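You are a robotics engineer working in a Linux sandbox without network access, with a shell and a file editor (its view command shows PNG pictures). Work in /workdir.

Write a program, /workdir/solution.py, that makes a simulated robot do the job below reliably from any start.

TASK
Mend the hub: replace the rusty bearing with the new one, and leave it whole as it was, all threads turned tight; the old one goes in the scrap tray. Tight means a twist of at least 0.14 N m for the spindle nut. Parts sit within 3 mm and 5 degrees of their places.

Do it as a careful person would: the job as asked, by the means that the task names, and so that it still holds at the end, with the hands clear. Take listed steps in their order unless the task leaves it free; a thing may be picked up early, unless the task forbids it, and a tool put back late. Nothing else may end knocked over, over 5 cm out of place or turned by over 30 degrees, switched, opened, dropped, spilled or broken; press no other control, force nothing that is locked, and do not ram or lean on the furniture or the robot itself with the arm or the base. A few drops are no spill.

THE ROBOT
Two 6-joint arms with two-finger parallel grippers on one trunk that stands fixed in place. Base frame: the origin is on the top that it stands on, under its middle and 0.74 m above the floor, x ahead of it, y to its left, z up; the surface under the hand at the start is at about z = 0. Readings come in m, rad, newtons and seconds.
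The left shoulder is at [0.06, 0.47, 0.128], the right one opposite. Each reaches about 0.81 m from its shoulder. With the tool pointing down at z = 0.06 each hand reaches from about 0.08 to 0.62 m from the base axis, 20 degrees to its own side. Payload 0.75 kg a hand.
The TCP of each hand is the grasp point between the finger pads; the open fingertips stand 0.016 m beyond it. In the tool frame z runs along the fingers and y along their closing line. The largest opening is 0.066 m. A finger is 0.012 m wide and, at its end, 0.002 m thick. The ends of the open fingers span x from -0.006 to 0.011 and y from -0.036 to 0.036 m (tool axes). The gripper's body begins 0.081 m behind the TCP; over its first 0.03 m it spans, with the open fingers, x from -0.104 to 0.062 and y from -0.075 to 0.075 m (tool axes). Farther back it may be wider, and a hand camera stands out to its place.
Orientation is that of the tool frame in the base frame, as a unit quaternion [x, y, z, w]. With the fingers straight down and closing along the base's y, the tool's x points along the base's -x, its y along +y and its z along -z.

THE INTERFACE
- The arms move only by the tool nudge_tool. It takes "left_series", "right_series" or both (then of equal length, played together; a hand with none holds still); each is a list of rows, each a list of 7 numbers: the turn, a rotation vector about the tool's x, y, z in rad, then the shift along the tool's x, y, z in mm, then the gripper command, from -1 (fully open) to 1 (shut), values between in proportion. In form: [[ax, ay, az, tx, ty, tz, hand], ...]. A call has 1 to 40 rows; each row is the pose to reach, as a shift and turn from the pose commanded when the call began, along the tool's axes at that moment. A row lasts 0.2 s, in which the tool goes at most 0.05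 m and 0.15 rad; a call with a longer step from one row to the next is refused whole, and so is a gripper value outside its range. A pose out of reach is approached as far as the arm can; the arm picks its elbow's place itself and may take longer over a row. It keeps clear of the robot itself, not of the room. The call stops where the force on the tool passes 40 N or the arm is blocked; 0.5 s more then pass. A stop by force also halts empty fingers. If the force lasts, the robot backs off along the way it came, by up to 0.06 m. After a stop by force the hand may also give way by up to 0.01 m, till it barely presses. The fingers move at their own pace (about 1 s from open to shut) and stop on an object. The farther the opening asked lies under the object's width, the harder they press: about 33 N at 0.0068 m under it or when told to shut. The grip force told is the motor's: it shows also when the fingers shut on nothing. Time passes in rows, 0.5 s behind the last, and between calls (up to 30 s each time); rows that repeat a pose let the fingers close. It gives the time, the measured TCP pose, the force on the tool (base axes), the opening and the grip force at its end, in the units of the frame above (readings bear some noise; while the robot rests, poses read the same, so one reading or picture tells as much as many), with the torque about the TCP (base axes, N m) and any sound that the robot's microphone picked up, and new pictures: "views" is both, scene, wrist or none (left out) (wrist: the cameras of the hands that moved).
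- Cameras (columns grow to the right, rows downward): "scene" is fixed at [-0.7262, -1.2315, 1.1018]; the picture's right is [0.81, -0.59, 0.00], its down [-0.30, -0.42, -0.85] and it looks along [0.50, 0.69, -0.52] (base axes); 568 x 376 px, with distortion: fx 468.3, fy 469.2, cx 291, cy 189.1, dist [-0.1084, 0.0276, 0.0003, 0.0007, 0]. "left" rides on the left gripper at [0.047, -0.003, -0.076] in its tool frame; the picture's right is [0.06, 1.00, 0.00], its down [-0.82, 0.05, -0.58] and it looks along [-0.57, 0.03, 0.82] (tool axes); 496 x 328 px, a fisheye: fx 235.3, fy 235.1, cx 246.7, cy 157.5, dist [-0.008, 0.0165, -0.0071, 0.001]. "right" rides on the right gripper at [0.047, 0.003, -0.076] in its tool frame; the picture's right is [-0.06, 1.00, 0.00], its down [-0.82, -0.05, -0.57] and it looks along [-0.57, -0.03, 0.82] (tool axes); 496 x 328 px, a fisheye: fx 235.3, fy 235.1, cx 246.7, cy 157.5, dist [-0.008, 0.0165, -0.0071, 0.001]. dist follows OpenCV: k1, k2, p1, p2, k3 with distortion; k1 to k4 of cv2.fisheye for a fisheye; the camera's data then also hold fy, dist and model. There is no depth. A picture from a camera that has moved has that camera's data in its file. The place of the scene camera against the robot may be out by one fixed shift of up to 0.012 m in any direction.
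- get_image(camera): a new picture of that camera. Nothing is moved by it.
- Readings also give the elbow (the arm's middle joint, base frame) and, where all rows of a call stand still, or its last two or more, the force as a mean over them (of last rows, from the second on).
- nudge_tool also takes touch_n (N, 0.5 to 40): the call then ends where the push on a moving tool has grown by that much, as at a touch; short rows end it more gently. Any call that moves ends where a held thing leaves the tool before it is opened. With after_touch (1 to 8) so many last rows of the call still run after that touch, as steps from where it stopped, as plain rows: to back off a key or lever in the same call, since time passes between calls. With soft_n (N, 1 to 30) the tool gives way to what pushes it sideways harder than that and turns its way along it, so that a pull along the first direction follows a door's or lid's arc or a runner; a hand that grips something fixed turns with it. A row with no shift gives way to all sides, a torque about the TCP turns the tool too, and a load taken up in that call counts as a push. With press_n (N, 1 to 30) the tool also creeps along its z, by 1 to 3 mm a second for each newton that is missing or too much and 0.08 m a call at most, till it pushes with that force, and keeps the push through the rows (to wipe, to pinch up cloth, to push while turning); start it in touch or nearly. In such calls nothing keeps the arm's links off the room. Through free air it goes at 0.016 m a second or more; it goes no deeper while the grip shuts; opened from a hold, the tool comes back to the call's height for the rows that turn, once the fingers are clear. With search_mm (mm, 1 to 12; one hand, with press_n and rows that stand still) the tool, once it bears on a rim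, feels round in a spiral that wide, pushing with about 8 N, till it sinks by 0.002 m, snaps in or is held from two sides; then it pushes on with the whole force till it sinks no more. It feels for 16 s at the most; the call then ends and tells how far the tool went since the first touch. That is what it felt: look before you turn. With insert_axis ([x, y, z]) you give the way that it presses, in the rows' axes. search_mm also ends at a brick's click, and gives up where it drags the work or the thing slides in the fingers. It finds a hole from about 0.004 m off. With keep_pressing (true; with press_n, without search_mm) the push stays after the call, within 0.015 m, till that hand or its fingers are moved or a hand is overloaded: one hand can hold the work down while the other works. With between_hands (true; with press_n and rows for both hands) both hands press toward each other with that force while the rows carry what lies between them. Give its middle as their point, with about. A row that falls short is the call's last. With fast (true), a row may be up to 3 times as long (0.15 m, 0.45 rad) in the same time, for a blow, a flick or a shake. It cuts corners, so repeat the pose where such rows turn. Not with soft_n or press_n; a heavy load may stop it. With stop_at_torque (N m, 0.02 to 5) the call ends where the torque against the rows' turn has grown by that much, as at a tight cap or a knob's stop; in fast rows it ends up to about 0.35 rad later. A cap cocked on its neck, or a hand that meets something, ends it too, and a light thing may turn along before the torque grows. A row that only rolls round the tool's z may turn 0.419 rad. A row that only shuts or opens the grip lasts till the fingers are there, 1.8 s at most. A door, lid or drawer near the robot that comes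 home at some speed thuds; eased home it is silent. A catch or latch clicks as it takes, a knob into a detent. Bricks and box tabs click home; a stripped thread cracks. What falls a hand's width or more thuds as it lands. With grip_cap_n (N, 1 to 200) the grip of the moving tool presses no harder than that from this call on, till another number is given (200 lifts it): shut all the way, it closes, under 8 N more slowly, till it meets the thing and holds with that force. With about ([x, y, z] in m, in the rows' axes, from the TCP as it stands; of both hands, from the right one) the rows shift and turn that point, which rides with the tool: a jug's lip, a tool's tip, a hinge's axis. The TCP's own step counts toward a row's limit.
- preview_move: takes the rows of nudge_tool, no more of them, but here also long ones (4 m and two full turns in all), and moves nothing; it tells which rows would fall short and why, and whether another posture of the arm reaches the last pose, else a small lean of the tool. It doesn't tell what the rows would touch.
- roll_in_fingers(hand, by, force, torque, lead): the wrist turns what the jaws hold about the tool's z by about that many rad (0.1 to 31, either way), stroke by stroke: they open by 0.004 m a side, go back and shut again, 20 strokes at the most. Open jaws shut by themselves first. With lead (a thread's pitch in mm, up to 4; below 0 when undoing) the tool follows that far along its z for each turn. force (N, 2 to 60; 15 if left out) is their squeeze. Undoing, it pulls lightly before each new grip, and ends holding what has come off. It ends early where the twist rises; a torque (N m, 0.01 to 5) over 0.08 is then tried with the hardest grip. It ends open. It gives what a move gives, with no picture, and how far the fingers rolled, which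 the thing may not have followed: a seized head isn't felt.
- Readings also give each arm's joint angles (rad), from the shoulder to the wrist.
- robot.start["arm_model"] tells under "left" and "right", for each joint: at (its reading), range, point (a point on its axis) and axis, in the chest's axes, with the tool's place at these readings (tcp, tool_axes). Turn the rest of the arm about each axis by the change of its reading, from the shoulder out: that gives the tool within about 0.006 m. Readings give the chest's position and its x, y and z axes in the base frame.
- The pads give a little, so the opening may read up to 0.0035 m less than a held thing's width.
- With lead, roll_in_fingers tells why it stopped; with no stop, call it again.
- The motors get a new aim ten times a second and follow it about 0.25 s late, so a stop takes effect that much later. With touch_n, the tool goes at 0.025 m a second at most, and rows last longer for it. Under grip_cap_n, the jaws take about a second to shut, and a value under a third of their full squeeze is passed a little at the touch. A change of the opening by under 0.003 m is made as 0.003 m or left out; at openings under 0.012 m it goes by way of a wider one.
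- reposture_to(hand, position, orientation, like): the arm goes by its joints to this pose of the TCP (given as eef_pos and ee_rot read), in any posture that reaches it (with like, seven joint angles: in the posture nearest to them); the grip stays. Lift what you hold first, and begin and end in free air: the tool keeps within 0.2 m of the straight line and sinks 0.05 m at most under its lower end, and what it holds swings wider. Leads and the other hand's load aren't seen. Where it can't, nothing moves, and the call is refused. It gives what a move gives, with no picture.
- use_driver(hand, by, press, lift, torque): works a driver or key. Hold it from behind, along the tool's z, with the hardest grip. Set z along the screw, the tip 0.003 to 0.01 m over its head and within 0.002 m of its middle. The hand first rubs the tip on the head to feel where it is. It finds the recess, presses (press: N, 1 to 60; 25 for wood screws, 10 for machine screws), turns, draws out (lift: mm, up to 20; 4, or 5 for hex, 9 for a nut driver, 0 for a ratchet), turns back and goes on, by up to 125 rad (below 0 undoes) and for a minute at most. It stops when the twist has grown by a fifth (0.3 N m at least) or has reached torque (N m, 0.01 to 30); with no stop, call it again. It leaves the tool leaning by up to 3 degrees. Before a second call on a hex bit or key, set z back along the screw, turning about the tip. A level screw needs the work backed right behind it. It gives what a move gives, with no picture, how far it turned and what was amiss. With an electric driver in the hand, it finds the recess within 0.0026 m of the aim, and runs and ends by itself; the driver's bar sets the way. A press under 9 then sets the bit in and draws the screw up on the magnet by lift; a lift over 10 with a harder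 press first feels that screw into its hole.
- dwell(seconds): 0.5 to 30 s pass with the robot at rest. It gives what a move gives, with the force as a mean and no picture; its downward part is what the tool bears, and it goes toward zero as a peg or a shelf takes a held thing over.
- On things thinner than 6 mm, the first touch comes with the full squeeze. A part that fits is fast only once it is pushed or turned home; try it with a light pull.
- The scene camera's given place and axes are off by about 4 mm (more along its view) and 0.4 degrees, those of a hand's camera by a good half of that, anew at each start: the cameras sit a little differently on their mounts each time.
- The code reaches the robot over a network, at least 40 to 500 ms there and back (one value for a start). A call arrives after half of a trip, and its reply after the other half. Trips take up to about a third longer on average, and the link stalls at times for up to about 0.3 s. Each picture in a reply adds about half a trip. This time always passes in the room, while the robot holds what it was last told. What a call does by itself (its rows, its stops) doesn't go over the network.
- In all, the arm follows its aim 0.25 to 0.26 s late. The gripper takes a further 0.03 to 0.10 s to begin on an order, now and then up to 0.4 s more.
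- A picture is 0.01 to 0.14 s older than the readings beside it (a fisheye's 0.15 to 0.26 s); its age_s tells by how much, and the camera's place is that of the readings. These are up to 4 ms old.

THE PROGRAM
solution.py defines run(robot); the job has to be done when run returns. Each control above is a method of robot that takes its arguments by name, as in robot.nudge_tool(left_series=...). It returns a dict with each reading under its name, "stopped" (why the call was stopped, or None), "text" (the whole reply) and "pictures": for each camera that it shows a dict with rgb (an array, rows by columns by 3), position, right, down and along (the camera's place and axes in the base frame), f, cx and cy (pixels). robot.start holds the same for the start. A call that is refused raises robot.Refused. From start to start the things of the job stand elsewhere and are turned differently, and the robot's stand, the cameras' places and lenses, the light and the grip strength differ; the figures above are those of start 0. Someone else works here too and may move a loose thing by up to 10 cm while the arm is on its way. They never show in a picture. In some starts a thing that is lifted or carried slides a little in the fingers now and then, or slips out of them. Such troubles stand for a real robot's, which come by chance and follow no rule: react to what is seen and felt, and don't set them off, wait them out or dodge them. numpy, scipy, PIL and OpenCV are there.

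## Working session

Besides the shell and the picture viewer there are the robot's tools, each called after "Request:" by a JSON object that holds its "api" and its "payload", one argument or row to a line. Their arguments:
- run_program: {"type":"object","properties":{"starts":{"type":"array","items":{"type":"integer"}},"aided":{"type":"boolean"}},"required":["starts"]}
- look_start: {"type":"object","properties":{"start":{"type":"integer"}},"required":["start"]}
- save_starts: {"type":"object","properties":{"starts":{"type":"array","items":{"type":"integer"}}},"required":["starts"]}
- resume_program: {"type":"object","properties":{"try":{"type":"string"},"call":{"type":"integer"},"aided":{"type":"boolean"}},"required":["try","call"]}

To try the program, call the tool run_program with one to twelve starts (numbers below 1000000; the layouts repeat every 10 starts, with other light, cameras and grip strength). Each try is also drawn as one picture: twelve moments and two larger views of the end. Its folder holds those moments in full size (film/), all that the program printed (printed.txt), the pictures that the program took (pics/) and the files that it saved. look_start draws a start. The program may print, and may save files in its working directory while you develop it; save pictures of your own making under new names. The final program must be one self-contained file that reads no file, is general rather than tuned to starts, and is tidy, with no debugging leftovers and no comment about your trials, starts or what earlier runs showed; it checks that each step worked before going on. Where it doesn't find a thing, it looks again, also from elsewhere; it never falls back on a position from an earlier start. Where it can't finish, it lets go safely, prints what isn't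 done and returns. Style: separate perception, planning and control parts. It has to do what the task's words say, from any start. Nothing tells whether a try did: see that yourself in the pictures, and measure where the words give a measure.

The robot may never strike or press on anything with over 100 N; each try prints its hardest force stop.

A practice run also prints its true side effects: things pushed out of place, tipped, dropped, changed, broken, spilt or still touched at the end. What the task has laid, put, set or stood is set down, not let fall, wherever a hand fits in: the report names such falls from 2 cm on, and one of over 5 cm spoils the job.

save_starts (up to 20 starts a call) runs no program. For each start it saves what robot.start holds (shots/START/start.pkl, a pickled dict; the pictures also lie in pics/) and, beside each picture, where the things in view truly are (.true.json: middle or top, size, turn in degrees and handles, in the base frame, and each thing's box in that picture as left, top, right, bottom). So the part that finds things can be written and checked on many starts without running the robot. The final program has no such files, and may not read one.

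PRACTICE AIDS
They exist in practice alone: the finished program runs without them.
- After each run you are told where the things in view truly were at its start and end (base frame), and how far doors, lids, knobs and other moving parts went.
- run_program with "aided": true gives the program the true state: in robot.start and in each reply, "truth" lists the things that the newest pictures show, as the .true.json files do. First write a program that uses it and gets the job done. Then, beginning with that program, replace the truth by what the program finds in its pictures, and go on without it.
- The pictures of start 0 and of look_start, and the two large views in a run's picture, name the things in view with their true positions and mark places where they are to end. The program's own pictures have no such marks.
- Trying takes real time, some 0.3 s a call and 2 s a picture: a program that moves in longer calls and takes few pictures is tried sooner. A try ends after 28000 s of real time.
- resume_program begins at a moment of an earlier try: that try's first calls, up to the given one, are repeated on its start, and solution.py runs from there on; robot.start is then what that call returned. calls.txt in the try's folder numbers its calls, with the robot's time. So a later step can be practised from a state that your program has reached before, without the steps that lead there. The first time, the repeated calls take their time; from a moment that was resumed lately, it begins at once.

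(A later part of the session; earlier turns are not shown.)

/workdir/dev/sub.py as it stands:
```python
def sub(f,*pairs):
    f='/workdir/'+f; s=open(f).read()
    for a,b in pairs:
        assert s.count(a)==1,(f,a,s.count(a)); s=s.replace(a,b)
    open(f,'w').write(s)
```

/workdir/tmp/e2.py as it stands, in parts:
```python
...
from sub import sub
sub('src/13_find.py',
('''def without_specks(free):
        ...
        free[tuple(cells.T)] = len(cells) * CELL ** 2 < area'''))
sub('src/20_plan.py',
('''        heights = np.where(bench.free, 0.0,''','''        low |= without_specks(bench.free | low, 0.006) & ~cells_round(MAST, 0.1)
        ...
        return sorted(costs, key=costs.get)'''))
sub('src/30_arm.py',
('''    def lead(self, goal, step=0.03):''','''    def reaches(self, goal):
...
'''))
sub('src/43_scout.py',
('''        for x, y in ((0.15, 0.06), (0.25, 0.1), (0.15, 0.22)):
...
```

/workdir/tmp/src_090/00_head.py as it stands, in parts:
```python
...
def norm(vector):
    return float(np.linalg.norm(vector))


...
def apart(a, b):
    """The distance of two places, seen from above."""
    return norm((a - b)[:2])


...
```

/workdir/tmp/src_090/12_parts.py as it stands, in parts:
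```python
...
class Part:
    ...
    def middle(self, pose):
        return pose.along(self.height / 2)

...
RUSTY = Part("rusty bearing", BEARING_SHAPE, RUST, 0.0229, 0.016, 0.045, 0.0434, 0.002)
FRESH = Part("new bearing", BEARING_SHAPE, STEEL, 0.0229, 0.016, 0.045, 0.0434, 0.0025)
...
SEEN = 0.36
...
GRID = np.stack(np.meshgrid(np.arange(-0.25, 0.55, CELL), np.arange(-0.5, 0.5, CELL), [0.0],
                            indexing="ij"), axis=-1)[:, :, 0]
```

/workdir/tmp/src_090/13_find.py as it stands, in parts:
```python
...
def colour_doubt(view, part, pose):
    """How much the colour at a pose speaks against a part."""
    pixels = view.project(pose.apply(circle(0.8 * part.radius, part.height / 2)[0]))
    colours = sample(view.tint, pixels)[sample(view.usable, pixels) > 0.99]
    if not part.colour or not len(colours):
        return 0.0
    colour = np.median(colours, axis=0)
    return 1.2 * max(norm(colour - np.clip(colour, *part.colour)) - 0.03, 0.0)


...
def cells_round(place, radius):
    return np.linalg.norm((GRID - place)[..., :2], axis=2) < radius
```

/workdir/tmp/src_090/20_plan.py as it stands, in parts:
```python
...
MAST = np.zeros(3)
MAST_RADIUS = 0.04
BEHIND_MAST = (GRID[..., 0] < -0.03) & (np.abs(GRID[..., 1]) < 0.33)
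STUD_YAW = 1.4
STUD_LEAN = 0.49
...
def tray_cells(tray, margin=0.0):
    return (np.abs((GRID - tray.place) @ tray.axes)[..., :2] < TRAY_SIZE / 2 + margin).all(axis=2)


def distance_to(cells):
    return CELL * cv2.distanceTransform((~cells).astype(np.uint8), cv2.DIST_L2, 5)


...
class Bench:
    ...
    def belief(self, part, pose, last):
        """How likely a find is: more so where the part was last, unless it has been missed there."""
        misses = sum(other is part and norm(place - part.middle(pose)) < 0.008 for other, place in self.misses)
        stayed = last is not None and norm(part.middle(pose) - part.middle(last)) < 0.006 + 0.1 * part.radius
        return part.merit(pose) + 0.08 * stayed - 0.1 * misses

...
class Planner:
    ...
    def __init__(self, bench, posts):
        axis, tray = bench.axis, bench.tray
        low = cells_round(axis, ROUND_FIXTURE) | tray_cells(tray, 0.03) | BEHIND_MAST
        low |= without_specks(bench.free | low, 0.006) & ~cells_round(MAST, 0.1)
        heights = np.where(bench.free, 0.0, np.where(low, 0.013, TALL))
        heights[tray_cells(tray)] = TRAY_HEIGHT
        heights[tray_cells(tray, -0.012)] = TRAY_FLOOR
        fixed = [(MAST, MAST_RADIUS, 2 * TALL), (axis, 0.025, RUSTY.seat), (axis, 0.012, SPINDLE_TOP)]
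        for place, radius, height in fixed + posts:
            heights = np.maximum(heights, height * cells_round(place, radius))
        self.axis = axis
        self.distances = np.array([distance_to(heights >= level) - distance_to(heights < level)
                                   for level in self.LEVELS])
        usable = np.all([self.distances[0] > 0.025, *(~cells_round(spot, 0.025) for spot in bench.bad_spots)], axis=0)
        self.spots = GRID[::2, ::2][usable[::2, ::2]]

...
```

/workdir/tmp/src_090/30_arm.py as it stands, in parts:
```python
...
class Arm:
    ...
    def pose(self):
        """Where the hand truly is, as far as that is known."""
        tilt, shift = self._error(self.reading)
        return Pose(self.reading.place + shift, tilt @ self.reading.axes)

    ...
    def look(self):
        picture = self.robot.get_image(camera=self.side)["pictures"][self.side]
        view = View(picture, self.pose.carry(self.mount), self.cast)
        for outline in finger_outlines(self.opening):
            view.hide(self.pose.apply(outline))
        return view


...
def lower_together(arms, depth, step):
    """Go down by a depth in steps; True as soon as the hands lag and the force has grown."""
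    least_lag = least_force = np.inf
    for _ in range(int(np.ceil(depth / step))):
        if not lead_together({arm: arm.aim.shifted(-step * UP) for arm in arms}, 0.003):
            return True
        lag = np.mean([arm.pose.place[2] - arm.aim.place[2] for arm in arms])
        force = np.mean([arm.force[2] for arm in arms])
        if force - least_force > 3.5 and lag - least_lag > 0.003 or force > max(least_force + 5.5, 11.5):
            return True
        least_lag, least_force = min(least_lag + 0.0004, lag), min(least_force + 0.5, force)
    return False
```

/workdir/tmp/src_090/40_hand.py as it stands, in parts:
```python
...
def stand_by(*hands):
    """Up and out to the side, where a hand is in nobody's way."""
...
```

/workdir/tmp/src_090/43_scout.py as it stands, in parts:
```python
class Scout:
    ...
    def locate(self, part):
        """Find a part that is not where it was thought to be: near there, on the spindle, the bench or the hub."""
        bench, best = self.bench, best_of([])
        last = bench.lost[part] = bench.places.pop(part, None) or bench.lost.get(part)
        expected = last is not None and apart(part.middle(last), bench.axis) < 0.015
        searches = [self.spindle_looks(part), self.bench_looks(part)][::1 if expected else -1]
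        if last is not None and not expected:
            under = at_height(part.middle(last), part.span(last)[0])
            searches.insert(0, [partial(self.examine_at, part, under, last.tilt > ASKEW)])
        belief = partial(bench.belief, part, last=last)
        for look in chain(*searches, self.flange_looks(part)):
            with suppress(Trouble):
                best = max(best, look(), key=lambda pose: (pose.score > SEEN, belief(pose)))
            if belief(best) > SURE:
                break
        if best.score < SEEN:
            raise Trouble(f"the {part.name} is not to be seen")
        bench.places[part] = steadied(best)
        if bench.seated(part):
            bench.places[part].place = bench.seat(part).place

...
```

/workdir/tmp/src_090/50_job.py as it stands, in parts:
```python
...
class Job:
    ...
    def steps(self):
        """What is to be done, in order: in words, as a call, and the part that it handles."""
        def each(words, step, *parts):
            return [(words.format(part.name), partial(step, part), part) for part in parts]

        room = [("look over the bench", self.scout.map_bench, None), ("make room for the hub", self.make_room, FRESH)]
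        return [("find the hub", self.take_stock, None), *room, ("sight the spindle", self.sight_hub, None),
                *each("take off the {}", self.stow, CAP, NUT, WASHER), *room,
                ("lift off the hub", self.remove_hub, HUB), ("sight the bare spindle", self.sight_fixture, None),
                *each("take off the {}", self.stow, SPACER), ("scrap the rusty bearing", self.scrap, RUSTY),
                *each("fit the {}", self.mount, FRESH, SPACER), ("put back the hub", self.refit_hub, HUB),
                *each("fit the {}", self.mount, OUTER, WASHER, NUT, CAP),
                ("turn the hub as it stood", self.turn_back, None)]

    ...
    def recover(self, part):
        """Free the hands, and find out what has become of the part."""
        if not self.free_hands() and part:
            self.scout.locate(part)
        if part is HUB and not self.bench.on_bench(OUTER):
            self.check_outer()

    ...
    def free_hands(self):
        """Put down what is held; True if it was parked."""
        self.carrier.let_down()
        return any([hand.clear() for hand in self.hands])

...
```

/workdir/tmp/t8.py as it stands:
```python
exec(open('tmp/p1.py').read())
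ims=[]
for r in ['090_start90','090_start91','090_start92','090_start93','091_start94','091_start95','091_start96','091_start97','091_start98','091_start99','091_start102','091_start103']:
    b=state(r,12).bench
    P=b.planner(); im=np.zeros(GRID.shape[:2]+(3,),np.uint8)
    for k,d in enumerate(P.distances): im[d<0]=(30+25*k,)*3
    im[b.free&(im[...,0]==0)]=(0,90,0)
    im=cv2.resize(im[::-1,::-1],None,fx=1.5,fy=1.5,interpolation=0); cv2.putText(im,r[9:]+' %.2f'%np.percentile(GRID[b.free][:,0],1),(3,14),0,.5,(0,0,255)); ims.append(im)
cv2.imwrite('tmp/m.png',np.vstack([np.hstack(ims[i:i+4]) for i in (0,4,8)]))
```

```bash
cd /workdir && cat > tmp/e3.py <<'E'
import sys; sys.path.insert(0,'dev')
from sub import sub
sub('src/13_find.py',
('''    """How much the colour at a pose speaks against a part."""''','''    """How much the colour at a pose speaks against a part. It alone tells the two inner bearings apart."""'''),
('''    colour = np.median(colours, axis=0)
    return 1.2 * max(norm(colour - np.clip(colour, *part.colour)) - 0.03, 0.0)''','''    colour, twin = np.median(colours, axis=0), {RUSTY: FRESH, FRESH: RUSTY}.get(part, part)
    off, off_twin = (norm(colour - np.clip(colour, *each.colour)) for each in (part, twin))
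    return 1.0 if off_twin < off else 1.2 * max(off - 0.03, 0.0)'''))
sub('src/20_plan.py',
('''BEHIND_MAST = (GRID[..., 0] < -0.03) & (np.abs(GRID[..., 1]) < 0.33)
''',''),
('''def distance_to(cells):''','''def rear_cells(free):
    """The cells that show no wood because the mast hides them or the bench has ended."""
    x, y = GRID[..., 0], GRID[..., 1]
    return (x < -0.03) & cells_round(MAST, 0.09) | (x < np.percentile(x[free], 1) + 0.04) & (np.abs(y) < 0.33)


def distance_to(cells):'''),
("tray_cells(tray, 0.03) | BEHIND_MAST","tray_cells(tray, 0.03) | rear_cells(bench.free)"),
("stayed = last is not None and norm(part.middle(pose) - part.middle(last)) <","stayed = last is not None and apart(part.middle(pose), part.middle(last)) <"))
sub('src/30_arm.py',("force > max(least_force + 5.5, 11.5)","force > np.clip(least_force + 5.5, 11.5, 20)"))
sub('src/43_scout.py',
('''            with suppress(Trouble):
                best = max(best, look(), key=lambda pose: (pose.score > SEEN, belief(pose)))
''','''            try:
                best = max(best, look(), key=lambda pose: (pose.score > SEEN, belief(pose)))
            except Trouble:
                stand_by(*self.hands)
'''))
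sub('src/50_job.py',
('''        if not self.free_hands() and part:
''','''        parked = self.free_hands()
        stand_by(*self.hands)
        if part and not parked:
'''),
('''                ("turn the hub as it stood"''','''                ("check the scrap tray", self.scrap, RUSTY), ("turn the hub as it stood"'''))
E
python3 tmp/e3.py; python3 dev/build.py dev; python3 tmp/t8.py
```

```text
built 2447 lines
undefined [] unused [] [] long []
```

View /workdir/tmp/m.png

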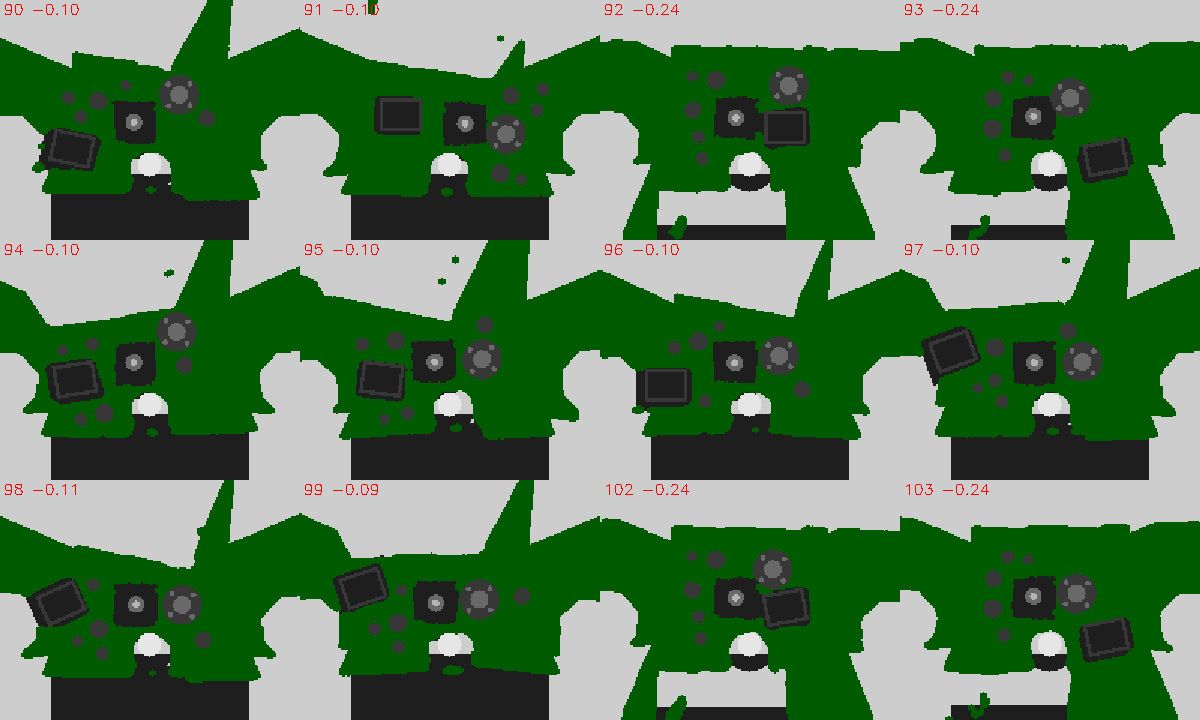

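```bash
cd /workdir && sed -i 's/cells_round(MAST, 0.09)/cells_round(MAST, 0.1)/' src/20_plan.py && python3 dev/build.py resume 091_start97 13
```

```text
['=== step 13 after call 359 fit the new bearing\n']
built 2447 lines
undefined [] unused [] [] long []
```

Request:
{"api": "resume_program", "payload": {
  "try": "091_start97",
  "call": 359,
  "aided": true
}}

```text
start 97: the program ran to its end; ended at 1787 s after 628 calls; force stops 1, the hardest at 41 N; side effects: none; picture: runs/092_start97/film.png
truly, at the start (base frame, m): new bearing middle [0.247, -0.062, 0.008], turned 151.0 degrees; four-stud hub middle [0.14, 0.05, 0.076], turned -90.0 degrees; red grease cap middle [0.14, 0.05, 0.125], turned -90.0 degrees; scrap tray top [0.178, 0.32, 0.004], turned -70.0 degrees; scrap tray middle [0.178, 0.32, 0.014], turned -70.0 degrees; hub leaflet middle [0.427, 0.148, 0.133], turned -85.0 degrees
truly, at the end (base frame, m): four-stud hub middle [0.14, 0.051, 0.076], turned -90.0 degrees; red grease cap middle [0.14, 0.051, 0.125], turned 154.0 degrees; rusty bearing middle [0.183, 0.324, 0.012], turned -95.0 degrees; scrap tray top [0.182, 0.32, 0.004], turned -70.0 degrees; scrap tray middle [0.182, 0.32, 0.014], turned -70.0 degrees; hub leaflet middle [0.427, 0.148, 0.133], turned -85.0 degrees
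378 Mishap: the right arm was stopped on its way: stopped in row 5 (right hand): the held thing left the tool; the commanded pose is now the measured one.
489 Mishap: the new bearing is not to be seen.
894 Mishap: the cap does not snap in.
=== finished 987
```

```bash
cd /workdir && n=$(grep -n "Mishap" runs/092_start97/trace.txt | head -1 | cut -d: -f1); sed -n "$((n)),$((n+75))p" runs/092_start97/trace.txt | cut -c1-190 | grep -v "  \.\. \|settle\|~ fit pic\|< examine\|survey"; n=$(grep -n "cap does not snap" runs/092_start97/trace.txt | head -1 | cut -d: -f1); sed -n "$((n-24)),$((n+10))p" runs/092_start97/trace.txt | cut -c1-150 | awk 'NR<12 || NR>22'
```

```text
 378 Mishap: the right arm was stopped on its way: stopped in row 5 (right hand): the held thing left the tool; the commanded pose is now the measured one.
 378  > recover new bearing
 383   > locate new bearing
 386     W new bearing [0.24, -0.057, 0.008] tilt 0 yaw 156.0 was [0.246, -0.063, 0.026] 152.0
 392    ~ find_upright pic 392 P([237.5 -56.9   0. ] tilt 0.0 yaw -0 s0.54) new bearing d[-2.5  0.1  0. ] t0 y156.0
 392    > find_changes (   ) new bearing arr
 392    < find_changes ([185.0, 25.0, 0.0] [225.0, -50.0, 0.0])
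 392    > examine new bearing (P([185.  25.   0.] tilt 0.0 yaw 0 s0.00)) 0.02 0.012
 402     ~ fit_twice pic 402 P([196.2   2.5   0.5] tilt 0.2 yaw 0 s-0.94) 
 402    > examine new bearing (P([225. -50.   0.] tilt 0.0 yaw 0 s0.00)) 0.02 0.012
 410     W new bearing [0.244, -0.122, 0.008] tilt 0 yaw 155.0 was [0.24, -0.057, 0.008] 156.0
 415     ~ fit_twice pic 415 P([242.  -70.1  -0.1] tilt 0.1 yaw 0 s-0.16) 
 415    > examine new bearing (P([237.5 -56.9   0. ] tilt 0.0 yaw 0 s0.00)) 0.02 0.012
 425     ~ fit_twice pic 425 P([244.  -72.3   0.4] tilt 0.1 yaw -0 s-0.00) 
 425    > examine new bearing (P([139.2  50.4  55. ] tilt 0.0 yaw 0 s0.00) P([139.2  50.4  65. ] til 0.01 0.005
 438     ~ fit_twice pic 438 P([138.2  49.3  55.3] tilt 0.5 yaw 0 s0.32) 
 438    > feel_seat left new bearing
 445     . jaws n1  l [139.6  47.9  66.9] off[-0.7  0.1 -0.9] F[-0. -1.  9.] Tz0.04 w0.0256
 446     . jaws n1  l [139.5  48.   66.7] off[-0.8  0.2 -1.1] F[ 0. -5.  1.] Tz-0.02 w0.0655
 447    < feel_seat P([139.2  50.4  45. ] tilt 0.0 yaw 0 s0.00)
 447    > examine new bearing (P([142.4 -63.9  32. ] tilt 0.0 yaw 0 s0.00)) 0.02 0.012
 459     ~ fit_twice pic 459 P([134.4 -66.3  36.7] tilt 0.2 yaw 0 s0.17) 
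 459    > examine new bearing (P([  95.5 -108.9   32. ] tilt 0.0 yaw 0 s0.00)) 0.02 0.012
 469     ~ fit_twice pic 469 P([  89.3 -116.5   30.2] tilt 0.2 yaw -0 s-0.08) 
 469    > examine new bearing (P([ 140.5 -155.9   32. ] tilt 0.0 yaw 0 s0.00)) 0.02 0.012
 479     ~ fit_twice pic 479 P([ 151.2 -133.3   33.4] tilt 0.2 yaw 0 s-0.05) 
 479    > examine new bearing (P([ 187.4 -110.9   32. ] tilt 0.0 yaw 0 s0.00)) 0.02 0.012
 489     ~ fit_twice pic 489 P([ 187.  -127.8   30.3] tilt 0.1 yaw 0 s0.13) 
 489 Mishap: the new bearing is not to be seen.
 489  > recover new bearing
 494   > locate new bearing
 503    ~ find_upright pic 503 P([ 228.2 -111.3    0. ] tilt 0.0 yaw -0 s0.54) new bearing d[-15.8  10.7   0. ] t0 y155.0
 503    > find_changes (   ) new bearing arr
 503    < find_changes ([235.0, -115.0, 0.0] [245.0, -60.0, 0.0] [210.0, 355.0, 0.0])
 503    > examine new bearing (P([ 235. -115.    0.] tilt 0.0 yaw 0 s0.00)) 0.02 0.012
 513     ~ fit_twice pic 513 P([ 243.2 -121.1   -1.2] tilt 0.3 yaw -0 s0.66) new bearing d[-0.8  0.9 -1.2] t0 y155.0
 513  > mount new bearing
 513   > fetch new bearing
 513    > take new bearing
 513     > reach_for new bearing
 513      > grasps right new bearing P([ 243.2 -121.1   -1.2] tilt 0.0 yaw -0 s0.66) 0.0638 ()
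 513      < grasps ((-0.222 0) (2.92 0) (0.04 0) (3.181 0))
 513      > reaches P([ 245.7 -121.7   17.3] tilt 0.0 yaw 167 s0.00)
 873    > slide_down 0.111 0.014
 874       .. l [139.9  47.6 155.2] off[ 0.5 -0.1  0.2] F[-0. -2.  4.] Tz0.02 w0.0422
 875       .. l [140.   47.9 153.6] off[0.6 0.2 1.6] F[ 1. -2.  5.] Tz0.03 w0.0422
 876       .. l [139.7  48.3 150.2] off[0.3 0.6 1.2] F[ 0. -3.  5.] Tz0.04 w0.0422
 877       .. l [139.9  47.3 148.2] off[ 0.5 -0.4  2.2] F[ 1. -2.  5.] Tz0.00 w0.0422
 878       .. l [140.1  47.  144.5] off[ 0.7 -0.7  1.5] F[ 1. -2.  5.] Tz0.01 w0.0422
 879       .. l [140.   47.2 140.4] off[ 0.6 -0.5  0.4] F[0. 1. 5.] Tz0.01 w0.0422
 880       .. l [140.1  47.3 139.3] off[ 0.7 -0.4  2.3] F[ 1. -8. 16.] Tz0.00 w0.0422
 880     . lower n7 True l [140.1  47.3 139.3] off[ 0.7 -0.4  2.3] F[ 1. -8. 16.] Tz0.00 w0.0422
 881      .. l [140.   47.5 138.8] off[ 0.6 -0.2  3.8] F[ 1. -4. 17.] Tz-0.01 w0.0422
 882      .. l [140.1  47.6 138.4] off[ 0.7 -0.1  5.4] F[ 1. -6. 18.] Tz0.02 w0.0422
 894    !! stopped in row 4 (left hand): the force on the tool passed its limit at 41 N (the readings are from after the stop); the commanded pose is 
 894      .. l [140.   47.7 136.8] off[0. 0. 0.] F[ 1. -6.  5.] Tz0.01 w0.0422
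 894 Mishap: the cap does not snap in.
 894  > recover cap
 895   > comes_free
 896      .. l [140.4  48.  139.8] off[ 0.4  0.3 -1. ] F[-1.  2. -8.] Tz0.04 w0.0422
 897      .. l [140.3  48.  142.6] off[ 0.3  0.3 -2.2] F[ 1.  2. -8.] Tz0.02 w0.0422
 897   < comes_free True
 897   > draw_up
 898      .. l [140.3  48.1 145.5] off[ 0.   0.1 -1.1] F[ 1.  0. -7.] Tz-0.02 w0.0422
 899      .. l [140.2  48.2 148.5] off[-0.1  0.2 -2.1] F[ 0.  0. -8.] Tz-0.02 w0.0422
 900      .. l [140.1  48.1 152.7] off[-0.2  0.1 -1.9] F[ 0.  2. -8.] Tz-0.01 w0.0422
 901      .. l [140.   48.5 156.7] off[-0.3  0.5 -1.9] F[-0.  0. -8.] Tz-0.02 w0.0422
```

```bash
cd /workdir && ls && ls runs | tail -20 && cp -r src tmp/src_093 && wc -l src/*.py && python3 dev/build.py resume 091_start103 16
```

```text
dev
pics
runs
shots
solution.py
src
start0
tmp
trace.txt
090_start87
090_start88
090_start89
090_start90
090_start91
090_start92
090_start93
091_start100
091_start101
091_start102
091_start103
091_start104
091_start105
091_start94
091_start95
091_start96
091_start97
091_start98
091_start99
092_start97
   108 src/00_head.py
   250 src/10_view.py
    42 src/11_hand.py
   118 src/12_parts.py
   202 src/13_find.py
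   325 src/20_plan.py
   298 src/30_arm.py
   221 src/40_hand.py
   127 src/41_fit.py
   187 src/42_hub.py
   213 src/43_scout.py
   182 src/50_job.py
  2273 total
['=== step 16 after call 507 fit the outer bearing\n']
built 2447 lines
undefined [] unused [] [] long []
```

Request:
{"api": "resume_program", "payload": {
  "try": "091_start103",
  "call": 507,
  "aided": true
}}

```text
start 103: the program ran to its end; ended at 1887 s after 363 calls; force stops 0; side effects: none; picture: runs/093_start103/film.png
truly, at the start (base frame, m): new bearing middle [0.212, 0.185, 0.008], turned 31.0 degrees; four-stud hub middle [0.16, 0.05, 0.076], turned 90.0 degrees; red grease cap middle [0.16, 0.05, 0.125], turned 90.0 degrees; scrap tray top [0.024, -0.187, 0.004], turned 101.0 degrees; scrap tray middle [0.024, -0.187, 0.014], turned 101.0 degrees
truly, at the end (base frame, m): four-stud hub middle [0.161, 0.051, 0.076], turned 90.0 degrees; red grease cap middle [0.161, 0.051, 0.125], turned 98.0 degrees; rusty bearing middle [0.029, -0.194, 0.012], turned 127.0 degrees; scrap tray top [0.024, -0.186, 0.004], turned 101.0 degrees; scrap tray middle [0.024, -0.186, 0.014], turned 101.0 degrees
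522 Mishap: the outer bearing is not in its place.
573 Mishap: the outer bearing is not where it was.
=== finished 870
```

```bash
cd /workdir && cat src/00_head.py src/10_view.py src/11_hand.py src/12_parts.py
```

```text
"""Replace the rusty inner bearing of a trailer hub with two arms.

The file has four parts: geometry, perception, planning and control; the job
at the end strings them together. Lengths are in metres, angles in radians.
"""
from contextlib import suppress
from dataclasses import dataclass, field, replace
from functools import cached_property, partial
from itertools import chain, product

import cv2
import numpy as np
from scipy.spatial.transform import Rotation

UP = np.array([0.0, 0.0, 1.0])


# ---------------------------------------------------------------- geometry

def turn(vector):
    """The matrix of a rotation vector."""
    return cv2.Rodrigues(np.array(vector, float))[0]


def turn_vector(matrix):
    """The rotation vector of a matrix."""
    return Rotation.from_matrix(matrix).as_rotvec()


def turn_between(a, b):
    """The shortest rotation that takes unit vector a to unit vector b."""
    axis = np.cross(a, b)
    return turn(axis * np.arctan2(norm(axis), a @ b) / max(norm(axis), 1e-12))


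def norm(vector):
    return float(np.linalg.norm(vector))


def unit(vector):
    return vector / norm(vector)


def wrap(angle, period=2 * np.pi):
    return (angle + period / 2) % period - period / 2


def heading(angle):
    return np.array([np.cos(angle), np.sin(angle), 0.0])


def bearing_of(vector):
    return float(np.arctan2(vector[1], vector[0]))


def apart(a, b):
    """The distance of two places, seen from above."""
    return norm((a - b)[:2])


def at_height(point, z):
    return np.array([point[0], point[1], z])


def hand_axes(yaw, lean=0.0):
    """Fingers down with the camera behind the heading yaw, leaning camera-up by lean."""
    return turn(yaw * UP) @ turn([0.0, np.pi + lean, 0.0])


def hand_yaw(axes):
    return bearing_of(axes[:, 1]) - np.pi / 2


@dataclass
class Pose:
    """Where a thing is: the middle of its foot, its axes, and how well it was seen."""
    place: np.ndarray
    axes: np.ndarray = field(default_factory=lambda: np.eye(3))
    score: float = 0.0

    def apply(self, points):
        return np.asarray(points) @ self.axes.T + self.place

    def along(self, height):
        return self.place + height * self.axes[:, 2]

    def shifted(self, shift):
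        return replace(self, place=self.place + shift)

    def carry(self, local):
        """The pose of a thing that is given in this frame."""
        return Pose(self.apply(local.place), self.axes @ local.axes, local.score)

    def local(self, other):
        """The pose of a thing in this frame."""
        return Pose((other.place - self.place) @ self.axes, self.axes.T @ other.axes, other.score)

    @property
    def yaw(self):
        return bearing_of(self.axes[:, 0])

    @property
    def tilt(self):
        return float(np.arccos(np.clip(self.axes[2, 2], -1, 1)))


def best_of(poses):
    return max(poses, key=lambda pose: pose.score, default=Pose(np.zeros(3)))


# -------------------------------------------------------------- perception

WOOD = np.array([0.03, 0.25], np.float32)


def sample(image, pixels):
    """Bilinear values of an image at an array of (column, row) places."""
    flat = np.asarray(pixels, np.float32).reshape(-1, 2)
    rows = np.resize(flat, (-(-len(flat) // 1024), 1024, 2))
    values = cv2.remap(image, rows, None, cv2.INTER_LINEAR)
    values = values.reshape(rows.shape[0] * 1024, -1)[:len(flat)]
    return values.reshape(np.shape(pixels)[:-1] + image.shape[2:])


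def camera_of(picture):
    axes = np.array([picture["right"], picture["down"], picture["along"]], float).T
    return Pose(np.array(picture["position"], float), Rotation.from_matrix(axes).as_matrix())


class View:
    """One picture with its camera, its edges, and its colours less the camera's cast."""

    def __init__(self, picture, camera=None, cast=0.0):
        self.camera = camera or camera_of(picture)
        self.focal = np.array([picture["f"], picture.get("fy", picture["f"])])
        self.middle = np.array([picture["cx"], picture["cy"]])
        self.lens = np.array(picture["dist"], float)
        self.fisheye = picture["model"] == "fisheye"
        rgb = cv2.GaussianBlur(np.asarray(picture["rgb"], np.float32), (0, 0), 0.8)
        self.bright = rgb.mean(axis=2)
        logs = np.log(cv2.GaussianBlur(rgb, (0, 0), 0.8) + 6)
        self.chroma = logs[..., :2] - logs[..., 1:] - cast
        lit = (rgb.max(axis=2) > 6).astype(np.uint8)
        self.usable = cv2.erode(lit, np.ones((5, 5))).astype(np.float32)
        self.usable[[0, 1, -2, -1]] = self.usable[:, [0, 1, -2, -1]] = 0
        self._find_edges(rgb)

    @cached_property
    def tint(self):
        """Each pixel's colour against that of the wooden bench top in this picture."""
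        woody = (np.abs(self.chroma - WOOD) < [0.14, 0.16]).all(axis=2) & (self.usable > 0)
        return self.chroma - (np.median(self.chroma[woody], axis=0) if woody.sum() > 500 else WOOD)

    def _find_edges(self, rgb):
        dx, dy = (cv2.Scharr(rgb, -1, *order) / 32 for order in ((1, 0), (0, 1)))
        xx, xy, yy = ((a * b).mean(axis=2) for a, b in ((dx, dx), (dx, dy), (dy, dy)))
        self.tensor = np.dstack([xx + yy, xx - yy, 2 * xy])
        grain = np.percentile(np.sqrt(xx + yy)[self.usable > 0], 30)
        self.faint = 1.5 * grain + 0.012 * cv2.GaussianBlur(self.bright, (0, 0), 3) + 0.3
        self.edges = self.tensor[..., 1:] / (xx + yy + self.faint ** 2)[..., None]

    def _distort(self, radius):
        k = self.lens if self.fisheye else [*self.lens[:2], 0, 0]
        square = radius * radius
        return 1 + square * (k[0] + square * (k[1] + square * (k[2] + square * k[3])))

    def project(self, points):
        local = (points - self.camera.place) @ self.camera.axes
        side = np.hypot(local[..., 0], local[..., 1]) + 1e-12
        angle = np.minimum(np.arctan2(side, local[..., 2]), 1.45)
        radius = angle if self.fisheye else np.tan(angle)
        scale = radius * self._distort(radius) / side
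        return local[..., :2] * scale[..., None] * self.focal + self.middle

    def rays(self, pixels):
        offset = (np.asarray(pixels, float) - self.middle) / self.focal
        seen = np.linalg.norm(offset, axis=-1, keepdims=True) + 1e-12
        radius = seen
        for _ in range(8):
            radius = seen / self._distort(radius)
        angle = radius if self.fisheye else np.arctan(radius)
        local = np.concatenate([offset / seen * np.sin(angle), np.cos(angle)], axis=-1)
        return local @ self.camera.axes.T

    def on_level(self, pixels, z):
        rays = self.rays(pixels)
        reach = (z - self.camera.place[2]) / np.minimum(rays[..., 2:], -1e-3)
        return self.camera.place + rays * reach

    def hide(self, outline):
        """Leave out the part of the picture that a closed outline in space covers."""
        steps = np.linspace(0, 1, 8, endpoint=False)[:, None, None]
        dense = outline + steps * (np.roll(outline, -1, axis=0) - outline)
        pixels = np.round(self.project(dense.transpose(1, 0, 2).reshape(-1, 3))).astype(np.int32)
        cv2.fillPoly(self.usable, [pixels], 0)
        cv2.polylines(self.usable, [pixels], True, 0, 4)

    def hide_edges(self, shape, pose):
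        """Leave out the edges of a known thing, so that they are not taken for those of another."""
        points, tangents = shape.seen_from((self.camera.place - pose.place) @ pose.axes)
        ends = self.project(pose.apply(points[:, None] + [[-0.0014], [0.0014]] * tangents[:, None]))
        cv2.polylines(self.usable, np.round(8 * ends).astype(np.int32), False, 0, 2, shift=3)

    def hide_post(self, place, radius, height):
        ends = np.array([at_height(place, 0.0), at_height(place, height)])
        width = 2 * radius * self.focal[0] / norm(ends[1] - self.camera.place)
        cv2.line(self.usable, *np.round(self.project(ends)).astype(int).tolist(), 0, int(width) + 2)


@dataclass
class Shape:
    """The edges of a thing as points with tangents, its round walls, and the tubes that hide them.

    Round its z, a wall is (radius, z) at both ends, and a tube (inner, outer, foot, top).
    """
    points: np.ndarray
    tangents: np.ndarray
    tubes: tuple = ()
    walls: tuple = ()
    period: float = 0.0

    @staticmethod
    def of(*outlines, tubes=(), walls=(), period=0.0):
        return Shape(*(np.vstack(part) for part in zip(*outlines)), tuple(tubes), tuple(walls), period)

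    def seen_from(self, eye):
        """The edge points that an eye sees, and their tangents; thinned out where they crowd together."""
        outlines = [(self.points, self.tangents)] + [edge for wall in self.walls for edge in silhouette(wall, eye)]
        points, tangents = (np.vstack(part) for part in zip(*outlines))
        rays = (eye - points) / np.linalg.norm(eye - points, axis=1, keepdims=True)
        rise = np.where(np.abs(rays[:, 2]) < 1e-6, 1e-6, rays[:, 2])
        nearest = -(points * rays)[:, :2].sum(axis=1) / ((rays * rays)[:, :2].sum(axis=1) + 1e-12)
        seen = np.ones(len(points), bool)
        for inner, outer, foot, top in self.tubes:
            low, high = np.sort([(foot + 0.0002 - points[:, 2]) / rise, (top - 0.0002 - points[:, 2]) / rise], axis=0)
            low = np.maximum(low, 0.0006)
            radii = [np.linalg.norm((points + rays * t[:, None])[:, :2], axis=1)
                     for t in (np.clip(nearest, low, high), low, high)]
            seen &= ~((high > low) & (radii[0] < outer) & (np.maximum(*radii[1:]) > inner))
        _, kept = np.unique(np.round(rays[seen] * norm(eye) / 0.0012) @ [1, 1e3, 1e6], return_index=True)
        return points[seen][kept], tangents[seen][kept]


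def circle(radius, z, middle=(0.0, 0.0), count=None):
    count = count or int(np.clip(2400 * radius, 14, 110))
    angle = np.linspace(0, 2 * np.pi, count, endpoint=False)
    x, y = np.cos(angle), np.sin(angle)
    return (np.column_stack([middle[0] + radius * x, middle[1] + radius * y, np.full(count, z)]),
            np.column_stack([-y, x, np.zeros(count)]))


def line(start, end, count):
    start, end = np.array(start, float), np.array(end, float)
    steps = (np.arange(count)[:, None] + 0.5) / count
    return start + steps * (end - start), np.tile((end - start) / norm(end - start), (count, 1))


def polygon(sides, radius, z, count, phase=0.0):
    corners = [radius * heading(phase + 2 * np.pi * k / sides) + z * UP for k in range(sides + 1)]
    return [line(a, b, count) for a, b in zip(corners, corners[1:])]


def silhouette(wall, eye):
    """The two lines along which an eye sees a round wall end."""
    (wide, foot), (narrow, top) = wall
    radius, distance = wide + (narrow - wide) * (eye[2] - foot) / (top - foot), norm(eye[:2])
    if abs(radius) >= distance:
        return []
    sides = [heading(bearing_of(eye) + way * np.arccos(radius / distance)) for way in (-1, 1)]
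    count = int(np.ceil(500 * (top - foot) * distance / norm(eye)))
    return [line(wide * side + foot * UP, narrow * side + top * UP, count) for side in sides]


def outline_in(view, shape, pose):
    """The visible edge points of a shape: in space, in the picture, and their normals there."""
    points, tangents = shape.seen_from((view.camera.place - pose.place) @ pose.axes)
    points = pose.apply(points)
    pixels = view.project(points)
    along = view.project(points + 1e-4 * tangents @ pose.axes.T) - pixels
    along /= np.linalg.norm(along, axis=1, keepdims=True) + 1e-12
    return points, pixels, np.column_stack([-along[:, 1], along[:, 0]])


def doubled(normals):
    return np.column_stack([normals[:, 0] ** 2 - normals[:, 1] ** 2, 2 * normals[:, 0] * normals[:, 1]])


def match_shifts(view, shape, pose, shifts):
    """How well the shape lies on the picture's edges after each of the shifts."""
    points, _, normals = outline_in(view, shape, pose)
    pixels = view.project(points + shifts[:, None])
    usable = sample(view.usable, pixels)
    agreement = (sample(view.edges, pixels) * doubled(normals)).sum(axis=2)
    return (agreement * usable).sum(axis=1) / (0.7 * usable.sum(axis=1) + 0.3 * len(points) + 1e-9)


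def nearest_edges(view, pixels, normals, reach):
    """For each point, the offset of the best edge along its normal, and that edge's weight."""
    offsets = np.arange(-reach - 0.5, reach + 0.75, 0.5)
    tensor = sample(view.tensor, pixels[:, None] + offsets[:, None] * normals[:, None])
    agreement = (tensor[..., 1:] * doubled(normals)[:, None]).sum(axis=2)
    strength = np.sqrt(np.maximum(agreement, 0))
    before, here, after = strength[:, :-2], strength[:, 1:-1], strength[:, 2:]
    clear = (here ** 2 / (tensor[:, 1:-1, 0] + sample(view.faint, pixels)[:, None] ** 2 + 1e-9))
    merit = clear * (here >= before) * (here > after)
    best = np.argmax(merit * here ** 0.3 * np.exp(-0.7 * (offsets[1:-1] / reach) ** 2), axis=1)
    pick = np.arange(len(pixels)), best
    bend = np.minimum(before[pick] - 2 * here[pick] + after[pick], -1e-6)
    offset = offsets[1:-1][best] + np.clip(0.25 * (before[pick] - after[pick]) / bend, -0.3, 0.3)
    return offset, merit[pick] * (sample(view.usable, pixels) > 0.99)


def refine(view, shape, pose, spread, prior=None):
    """Pull a pose onto the nearest edges; spread is the doubt in its shift and turn."""
    prior = prior or pose
    stiffness = 1 / np.maximum(spread, 1e-7) ** 2
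    for reach in (3.0, 2.5, 2.0, 1.5, 1.5, 1.5):
        points, pixels, normals = outline_in(view, shape, pose)
        offset, weight = nearest_edges(view, pixels, normals, reach)
        slopes = np.column_stack([((view.project(points + 1e-5 * axis) - pixels) * normals).sum(axis=1)
                                  for axis in np.eye(3)]) / 1e-5
        jacobian = np.hstack([slopes, np.cross(points - pose.place, slopes)])
        drift = np.r_[pose.place - prior.place, turn_vector(pose.axes @ prior.axes.T)]
        step = np.zeros(6)
        for _ in range(3):
            trust = 0.5 * weight / (1 + ((offset - jacobian @ step) / (0.35 * reach)) ** 2) ** 2
            step = np.linalg.solve((jacobian.T * trust) @ jacobian + np.diag(stiffness),
                                   jacobian.T @ (trust * offset) - stiffness * drift)
        pose = Pose(pose.place + step[:3], turn(step[3:]) @ pose.axes)
    _, pixels, normals = outline_in(view, shape, pose)
    offset, weight = nearest_edges(view, pixels, normals, 2.0)
    usable = sample(view.usable, pixels) > 0.99
    support = (weight * np.exp(-0.5 * (offset / 0.8) ** 2)).sum()
    return replace(pose, score=float(support / (0.8 * usable.sum() + 0.2 * len(usable) + 1e-9)))


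def search(view, shape, guess, radius, depth, count=4):
    """The best rough poses within radius of a guess and within depth of its height."""
    sight = guess.apply(shape.points.mean(axis=0)) - view.camera.place
    pitch = max(1.6 * norm(sight) / view.focal[0], radius / 32)
    across = np.arange(-np.ceil(radius / pitch), np.ceil(radius / pitch) + 1) * pitch
    grid = np.stack(np.meshgrid(across, across, [0.0]), axis=-1).reshape(len(across), -1, 3)
    size = np.linalg.norm(shape.points[:, :2], axis=1).max()
    rise = min(pitch * abs(sight[2]) / size, 0.006)
    found = []
    for z in np.arange(-np.floor(depth / rise), np.floor(depth / rise) + 1) * rise:
        shifts = grid + sight * z / sight[2]
        scores = match_shifts(view, shape, guess, shifts.reshape(-1, 3)).reshape(grid.shape[:2])
        peaks = scores >= cv2.dilate(scores, np.ones((5, 5)))
        found += zip(scores[peaks], shifts[peaks])
    found.sort(key=lambda entry: -entry[0])
    return [Pose(guess.place + shift, guess.axes, score) for score, shift in found[:count]]


def best_spin(view, shape, pose, spin):
    """The pose turned about its own axis by up to spin, so that the shape matches best."""
    poses = [replace(pose, axes=pose.axes @ turn(angle * UP)) for angle in np.arange(-spin, spin, 0.025)]
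    return max(poses, key=lambda spun: match_shifts(view, shape, spun, np.zeros((1, 3)))[0])


FULL_OPENING = 0.066
WRIST_BEHIND = 0.2
FINGER_REACH = 0.016
FINGER_MIDDLE = 0.0025


def fingertip_shape(opening):
    """The outline of both fingertips in the tool frame."""
    lines = []
    for side in (-1, 1):
        y = side * opening / 2
        lines += [line([0.0076, y, 0.016], [-0.0015, y, 0.016], 8),
                  line([-0.0015, y, 0.014], [-0.0107, y + side * 0.0027, -0.009], 12),
                  line([0.0089, y + side * 0.001, 0.016], [0.0133, y + side * 0.0142, -0.009], 16)]
    return Shape.of(*lines)


def finger_outlines(opening):
    """Closed outlines in the tool frame that cover the fingers in a hand's picture."""
    outline = np.array([[0.008, 0.0, 0.016], [0.017, 0.025, -0.029], [0.024, 0.06, -0.035],
                        [0.0, 0.12, -0.07], [-0.06, 0.008, -0.085], [-0.0107, 0.0027, -0.009],
                        [-0.0015, 0.0, 0.016]]) + [0.0, opening / 2, 0.0]
    return outline, outline * [1, -1, 1]


def colour_cast(picture, mount, opening):
    """The colour that a camera gives to the grey fingers."""
    view = View(picture, mount)
    lit = view.usable > 0
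    for outline in finger_outlines(opening):
        view.hide(outline)
    return np.median(view.chroma[lit & (view.usable == 0)], axis=0)


def calibrate_mount(picture, mount, opening):
    """The camera's true place on the hand, from where it sees the fingertips."""
    view, shape = View(picture, mount), fingertip_shape(opening)
    origin, spread = Pose(np.zeros(3)), np.r_[[0.003] * 3, [0.0] * 3]
    best = best_of(refine(view, shape, rough, spread, origin) for rough in search(view, shape, origin, 0.008, 0.007))
    return Pose(mount.place - best.place, mount.axes, best.score)


@dataclass(frozen=True, eq=False)
class Part:
    """A part of the hub: its edges, the range of its tint against the wood, its size, the height of its seat, how
    wide it is in the jaws, how far above its foot the fingertips end, and the tilts at which it can lie."""
    name: str
    shape: Shape
    colour: tuple
    radius: float
    height: float
    seat: float
    width: float
    grip: float
    rests: tuple = (0.0,)

    def middle(self, pose):
        return pose.along(self.height / 2)

    def extent(self, tilt):
        """How far it reaches above and below its middle at a tilt."""
        return (self.height * abs(np.cos(tilt)) + self.width * np.sin(tilt)) / 2

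    def span(self, pose):
        """The heights of its lowest and its highest point."""
        return self.middle(pose)[2] + self.extent(pose.tilt) * np.array([-1, 1])

    def merit(self, pose):
        """How well it was seen, less something for a tilt at which it cannot rest: a ring's tilt is ambiguous."""
        return pose.score - 0.2 * min(0.4, *(abs(pose.tilt - rest) for rest in self.rests))

    def lying(self, pose):
        """How it comes to rest when it is let go in a pose."""
        tilt = min(self.rests, key=lambda rest: abs(rest - pose.tilt))
        under = self.middle(pose) - self.extent(pose.tilt) * UP
        if not tilt:
            return Pose(under, turn(pose.yaw * UP))
        return min(self.poses(under, tilt), key=lambda rest: norm(rest.axes[:, 2] - pose.axes[:, 2]))

    def poses(self, place, tilt):
        """The ways it may lie on a place at a tilt."""
        headings = np.arange(0, 2 * np.pi, 0.22 / max(np.sin(tilt), 0.01))
        turns = [turn(yaw * UP) @ turn([0.0, tilt, 0.0]) for yaw in headings]
        return [Pose(place + self.extent(tilt) * UP - self.height / 2 * axes[:, 2], axes) for axes in turns]


SPINDLE_TOP = 0.124
SPINDLE_WIDTH = 0.0175
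SPINDLE_TUBES = ((0.0, 0.008, 0.0, 0.120),)
PLATE_HALF = 0.0692
ROUND_FIXTURE = 0.125
STUD_CIRCLE = 0.051
STUD_TOP = 0.0583
FLANGE_TOP = 0.032


def plate_outlines():
    bolts = [circle(0.0057, 0.0129, (0.0572 * x, 0.0572 * y)) for x in (-1, 1) for y in (-1, 1)]
    return polygon(4, PLATE_HALF * np.sqrt(2), 0.0067, 30, np.pi / 4) + bolts


def stud_outlines():
    return [circle(0.0051, STUD_TOP, STUD_CIRCLE * heading(k * np.pi / 2)[:2]) for k in range(4)]


def ring(outer, bore, height):
    return circle(outer, height, count=46), circle(bore, height, count=30)


def with_tubes(shape, tubes, seat=0.0):
    """A shape at its seat among other things, whose tubes hide some of it."""
    lowered = tuple((inner, outer, foot - seat, top - seat) for inner, outer, foot, top in tubes)
    return replace(shape, tubes=shape.tubes + lowered)


BEARING_SHAPE = Shape.of(*ring(0.0188, 0.014, 0.016), circle(0.0229, 0.001),
                         tubes=[(0.014, 0.0185, 0.0, 0.016)])
HUB_TUBES = [(0.0226, 0.026, FLANGE_TOP, 0.072)]
HUB_RINGS = circle(0.063, FLANGE_TOP), circle(0.030, FLANGE_TOP), *ring(0.0265, 0.0226, 0.072)

CAP_RINGS = circle(0.0255, 0.008), circle(0.0223, 0.0103), circle(0.0178, 0.035)
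CAP_SHAPE = Shape.of(*CAP_RINGS, circle(0.0222, 0.0), walls=[((0.0223, 0.0103), (0.0212, 0.03))],
                     tubes=[(0.0, 0.0215, 0.005, 0.028), (0.0, 0.016, 0.005, 0.0349), (0.0, 0.0252, 0.005, 0.008)])
NUT_CORNERS = [line(corner + 0.003 * UP, corner + 0.013 * UP, 3)
               for corner in (0.0162 * heading(k * np.pi / 3) for k in range(6))]
NUT_SHAPE = Shape.of(*polygon(6, 0.0162, 0.0163, 7), *polygon(6, 0.0159, 0.0012, 5), *NUT_CORNERS,
                     circle(0.0096, 0.016, count=28), tubes=[(0.0096, 0.0133, 0.0, 0.016)], period=np.pi / 3)
WASHER_SHAPE = Shape.of(*ring(0.0165, 0.0092, 0.003))
SPACER_SHAPE = Shape.of(*ring(0.0125, 0.0099, 0.029), circle(0.0124, 0.0, count=36),
                        tubes=[(0.0099, 0.0122, 0.0, 0.029)], walls=[((0.0125, 0.0), (0.0125, 0.029))])
HUB_SHAPE = Shape.of(*HUB_RINGS, *stud_outlines(), tubes=HUB_TUBES, period=np.pi / 2)

RED, BRASS, RUST = ((0.5, -0.22), (2.0, -0.1)), ((-0.1, 0.1), (0.05, 0.32)), ((0.13, -0.16), (0.26, 0.03))
STEEL, BLUED = ((-0.2, -0.27), (0.0, -0.11)), ((-0.4, -0.55), (0.05, -0.18))
CAP = Part("cap", CAP_SHAPE, RED, 0.0255, 0.035, 0.107, 0.0435, 0.011, (0.0, 1.73, np.pi))
NUT = Part("nut", NUT_SHAPE, BRASS, 0.0162, 0.016, 0.110, 0.0276, 0.0055, (0.0, np.pi / 2))
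WASHER = Part("washer", WASHER_SHAPE, BLUED, 0.0165, 0.003, 0.106, 0.0305, 0.0, (0.0, np.pi / 2))
OUTER = Part("outer bearing", Shape.of(*ring(0.0191, 0.0105, 0.016)), STEEL, 0.0191, 0.016, 0.090, 0.0365, 0.0105)
HUB = Part("hub", HUB_SHAPE, None, 0.063, 0.072, 0.040, 0.011, 0.046)
SPACER = Part("spacer", SPACER_SHAPE, BLUED, 0.0125, 0.029, 0.061, 0.0234, 0.012, (0.0, np.pi / 2))
RUSTY = Part("rusty bearing", BEARING_SHAPE, RUST, 0.0229, 0.016, 0.045, 0.0434, 0.002)
FRESH = Part("new bearing", BEARING_SHAPE, STEEL, 0.0229, 0.016, 0.045, 0.0434, 0.0025)

FIXTURE_TUBES = [(0.0, 0.022, 0.0, 0.045), *SPINDLE_TUBES]
SPINDLE_TIP = Shape.of(circle(0.008, SPINDLE_TOP, count=24))
BARE_PLATE = Shape.of(*plate_outlines(), tubes=FIXTURE_TUBES, period=np.pi / 2)
FIXTURE = Shape.of(*plate_outlines(), (SPINDLE_TIP.points, SPINDLE_TIP.tangents),
                   tubes=FIXTURE_TUBES, period=np.pi / 2)

TRAY_SIZE = np.array([0.14, 0.11])
TRAY_HEIGHT = 0.028
TRAY_FLOOR = 0.004

SEEN = 0.36
SURE = 0.48
CELL = 0.005
GRID = np.stack(np.meshgrid(np.arange(-0.25, 0.55, CELL), np.arange(-0.5, 0.5, CELL), [0.0],
                            indexing="ij"), axis=-1)[:, :, 0]
```

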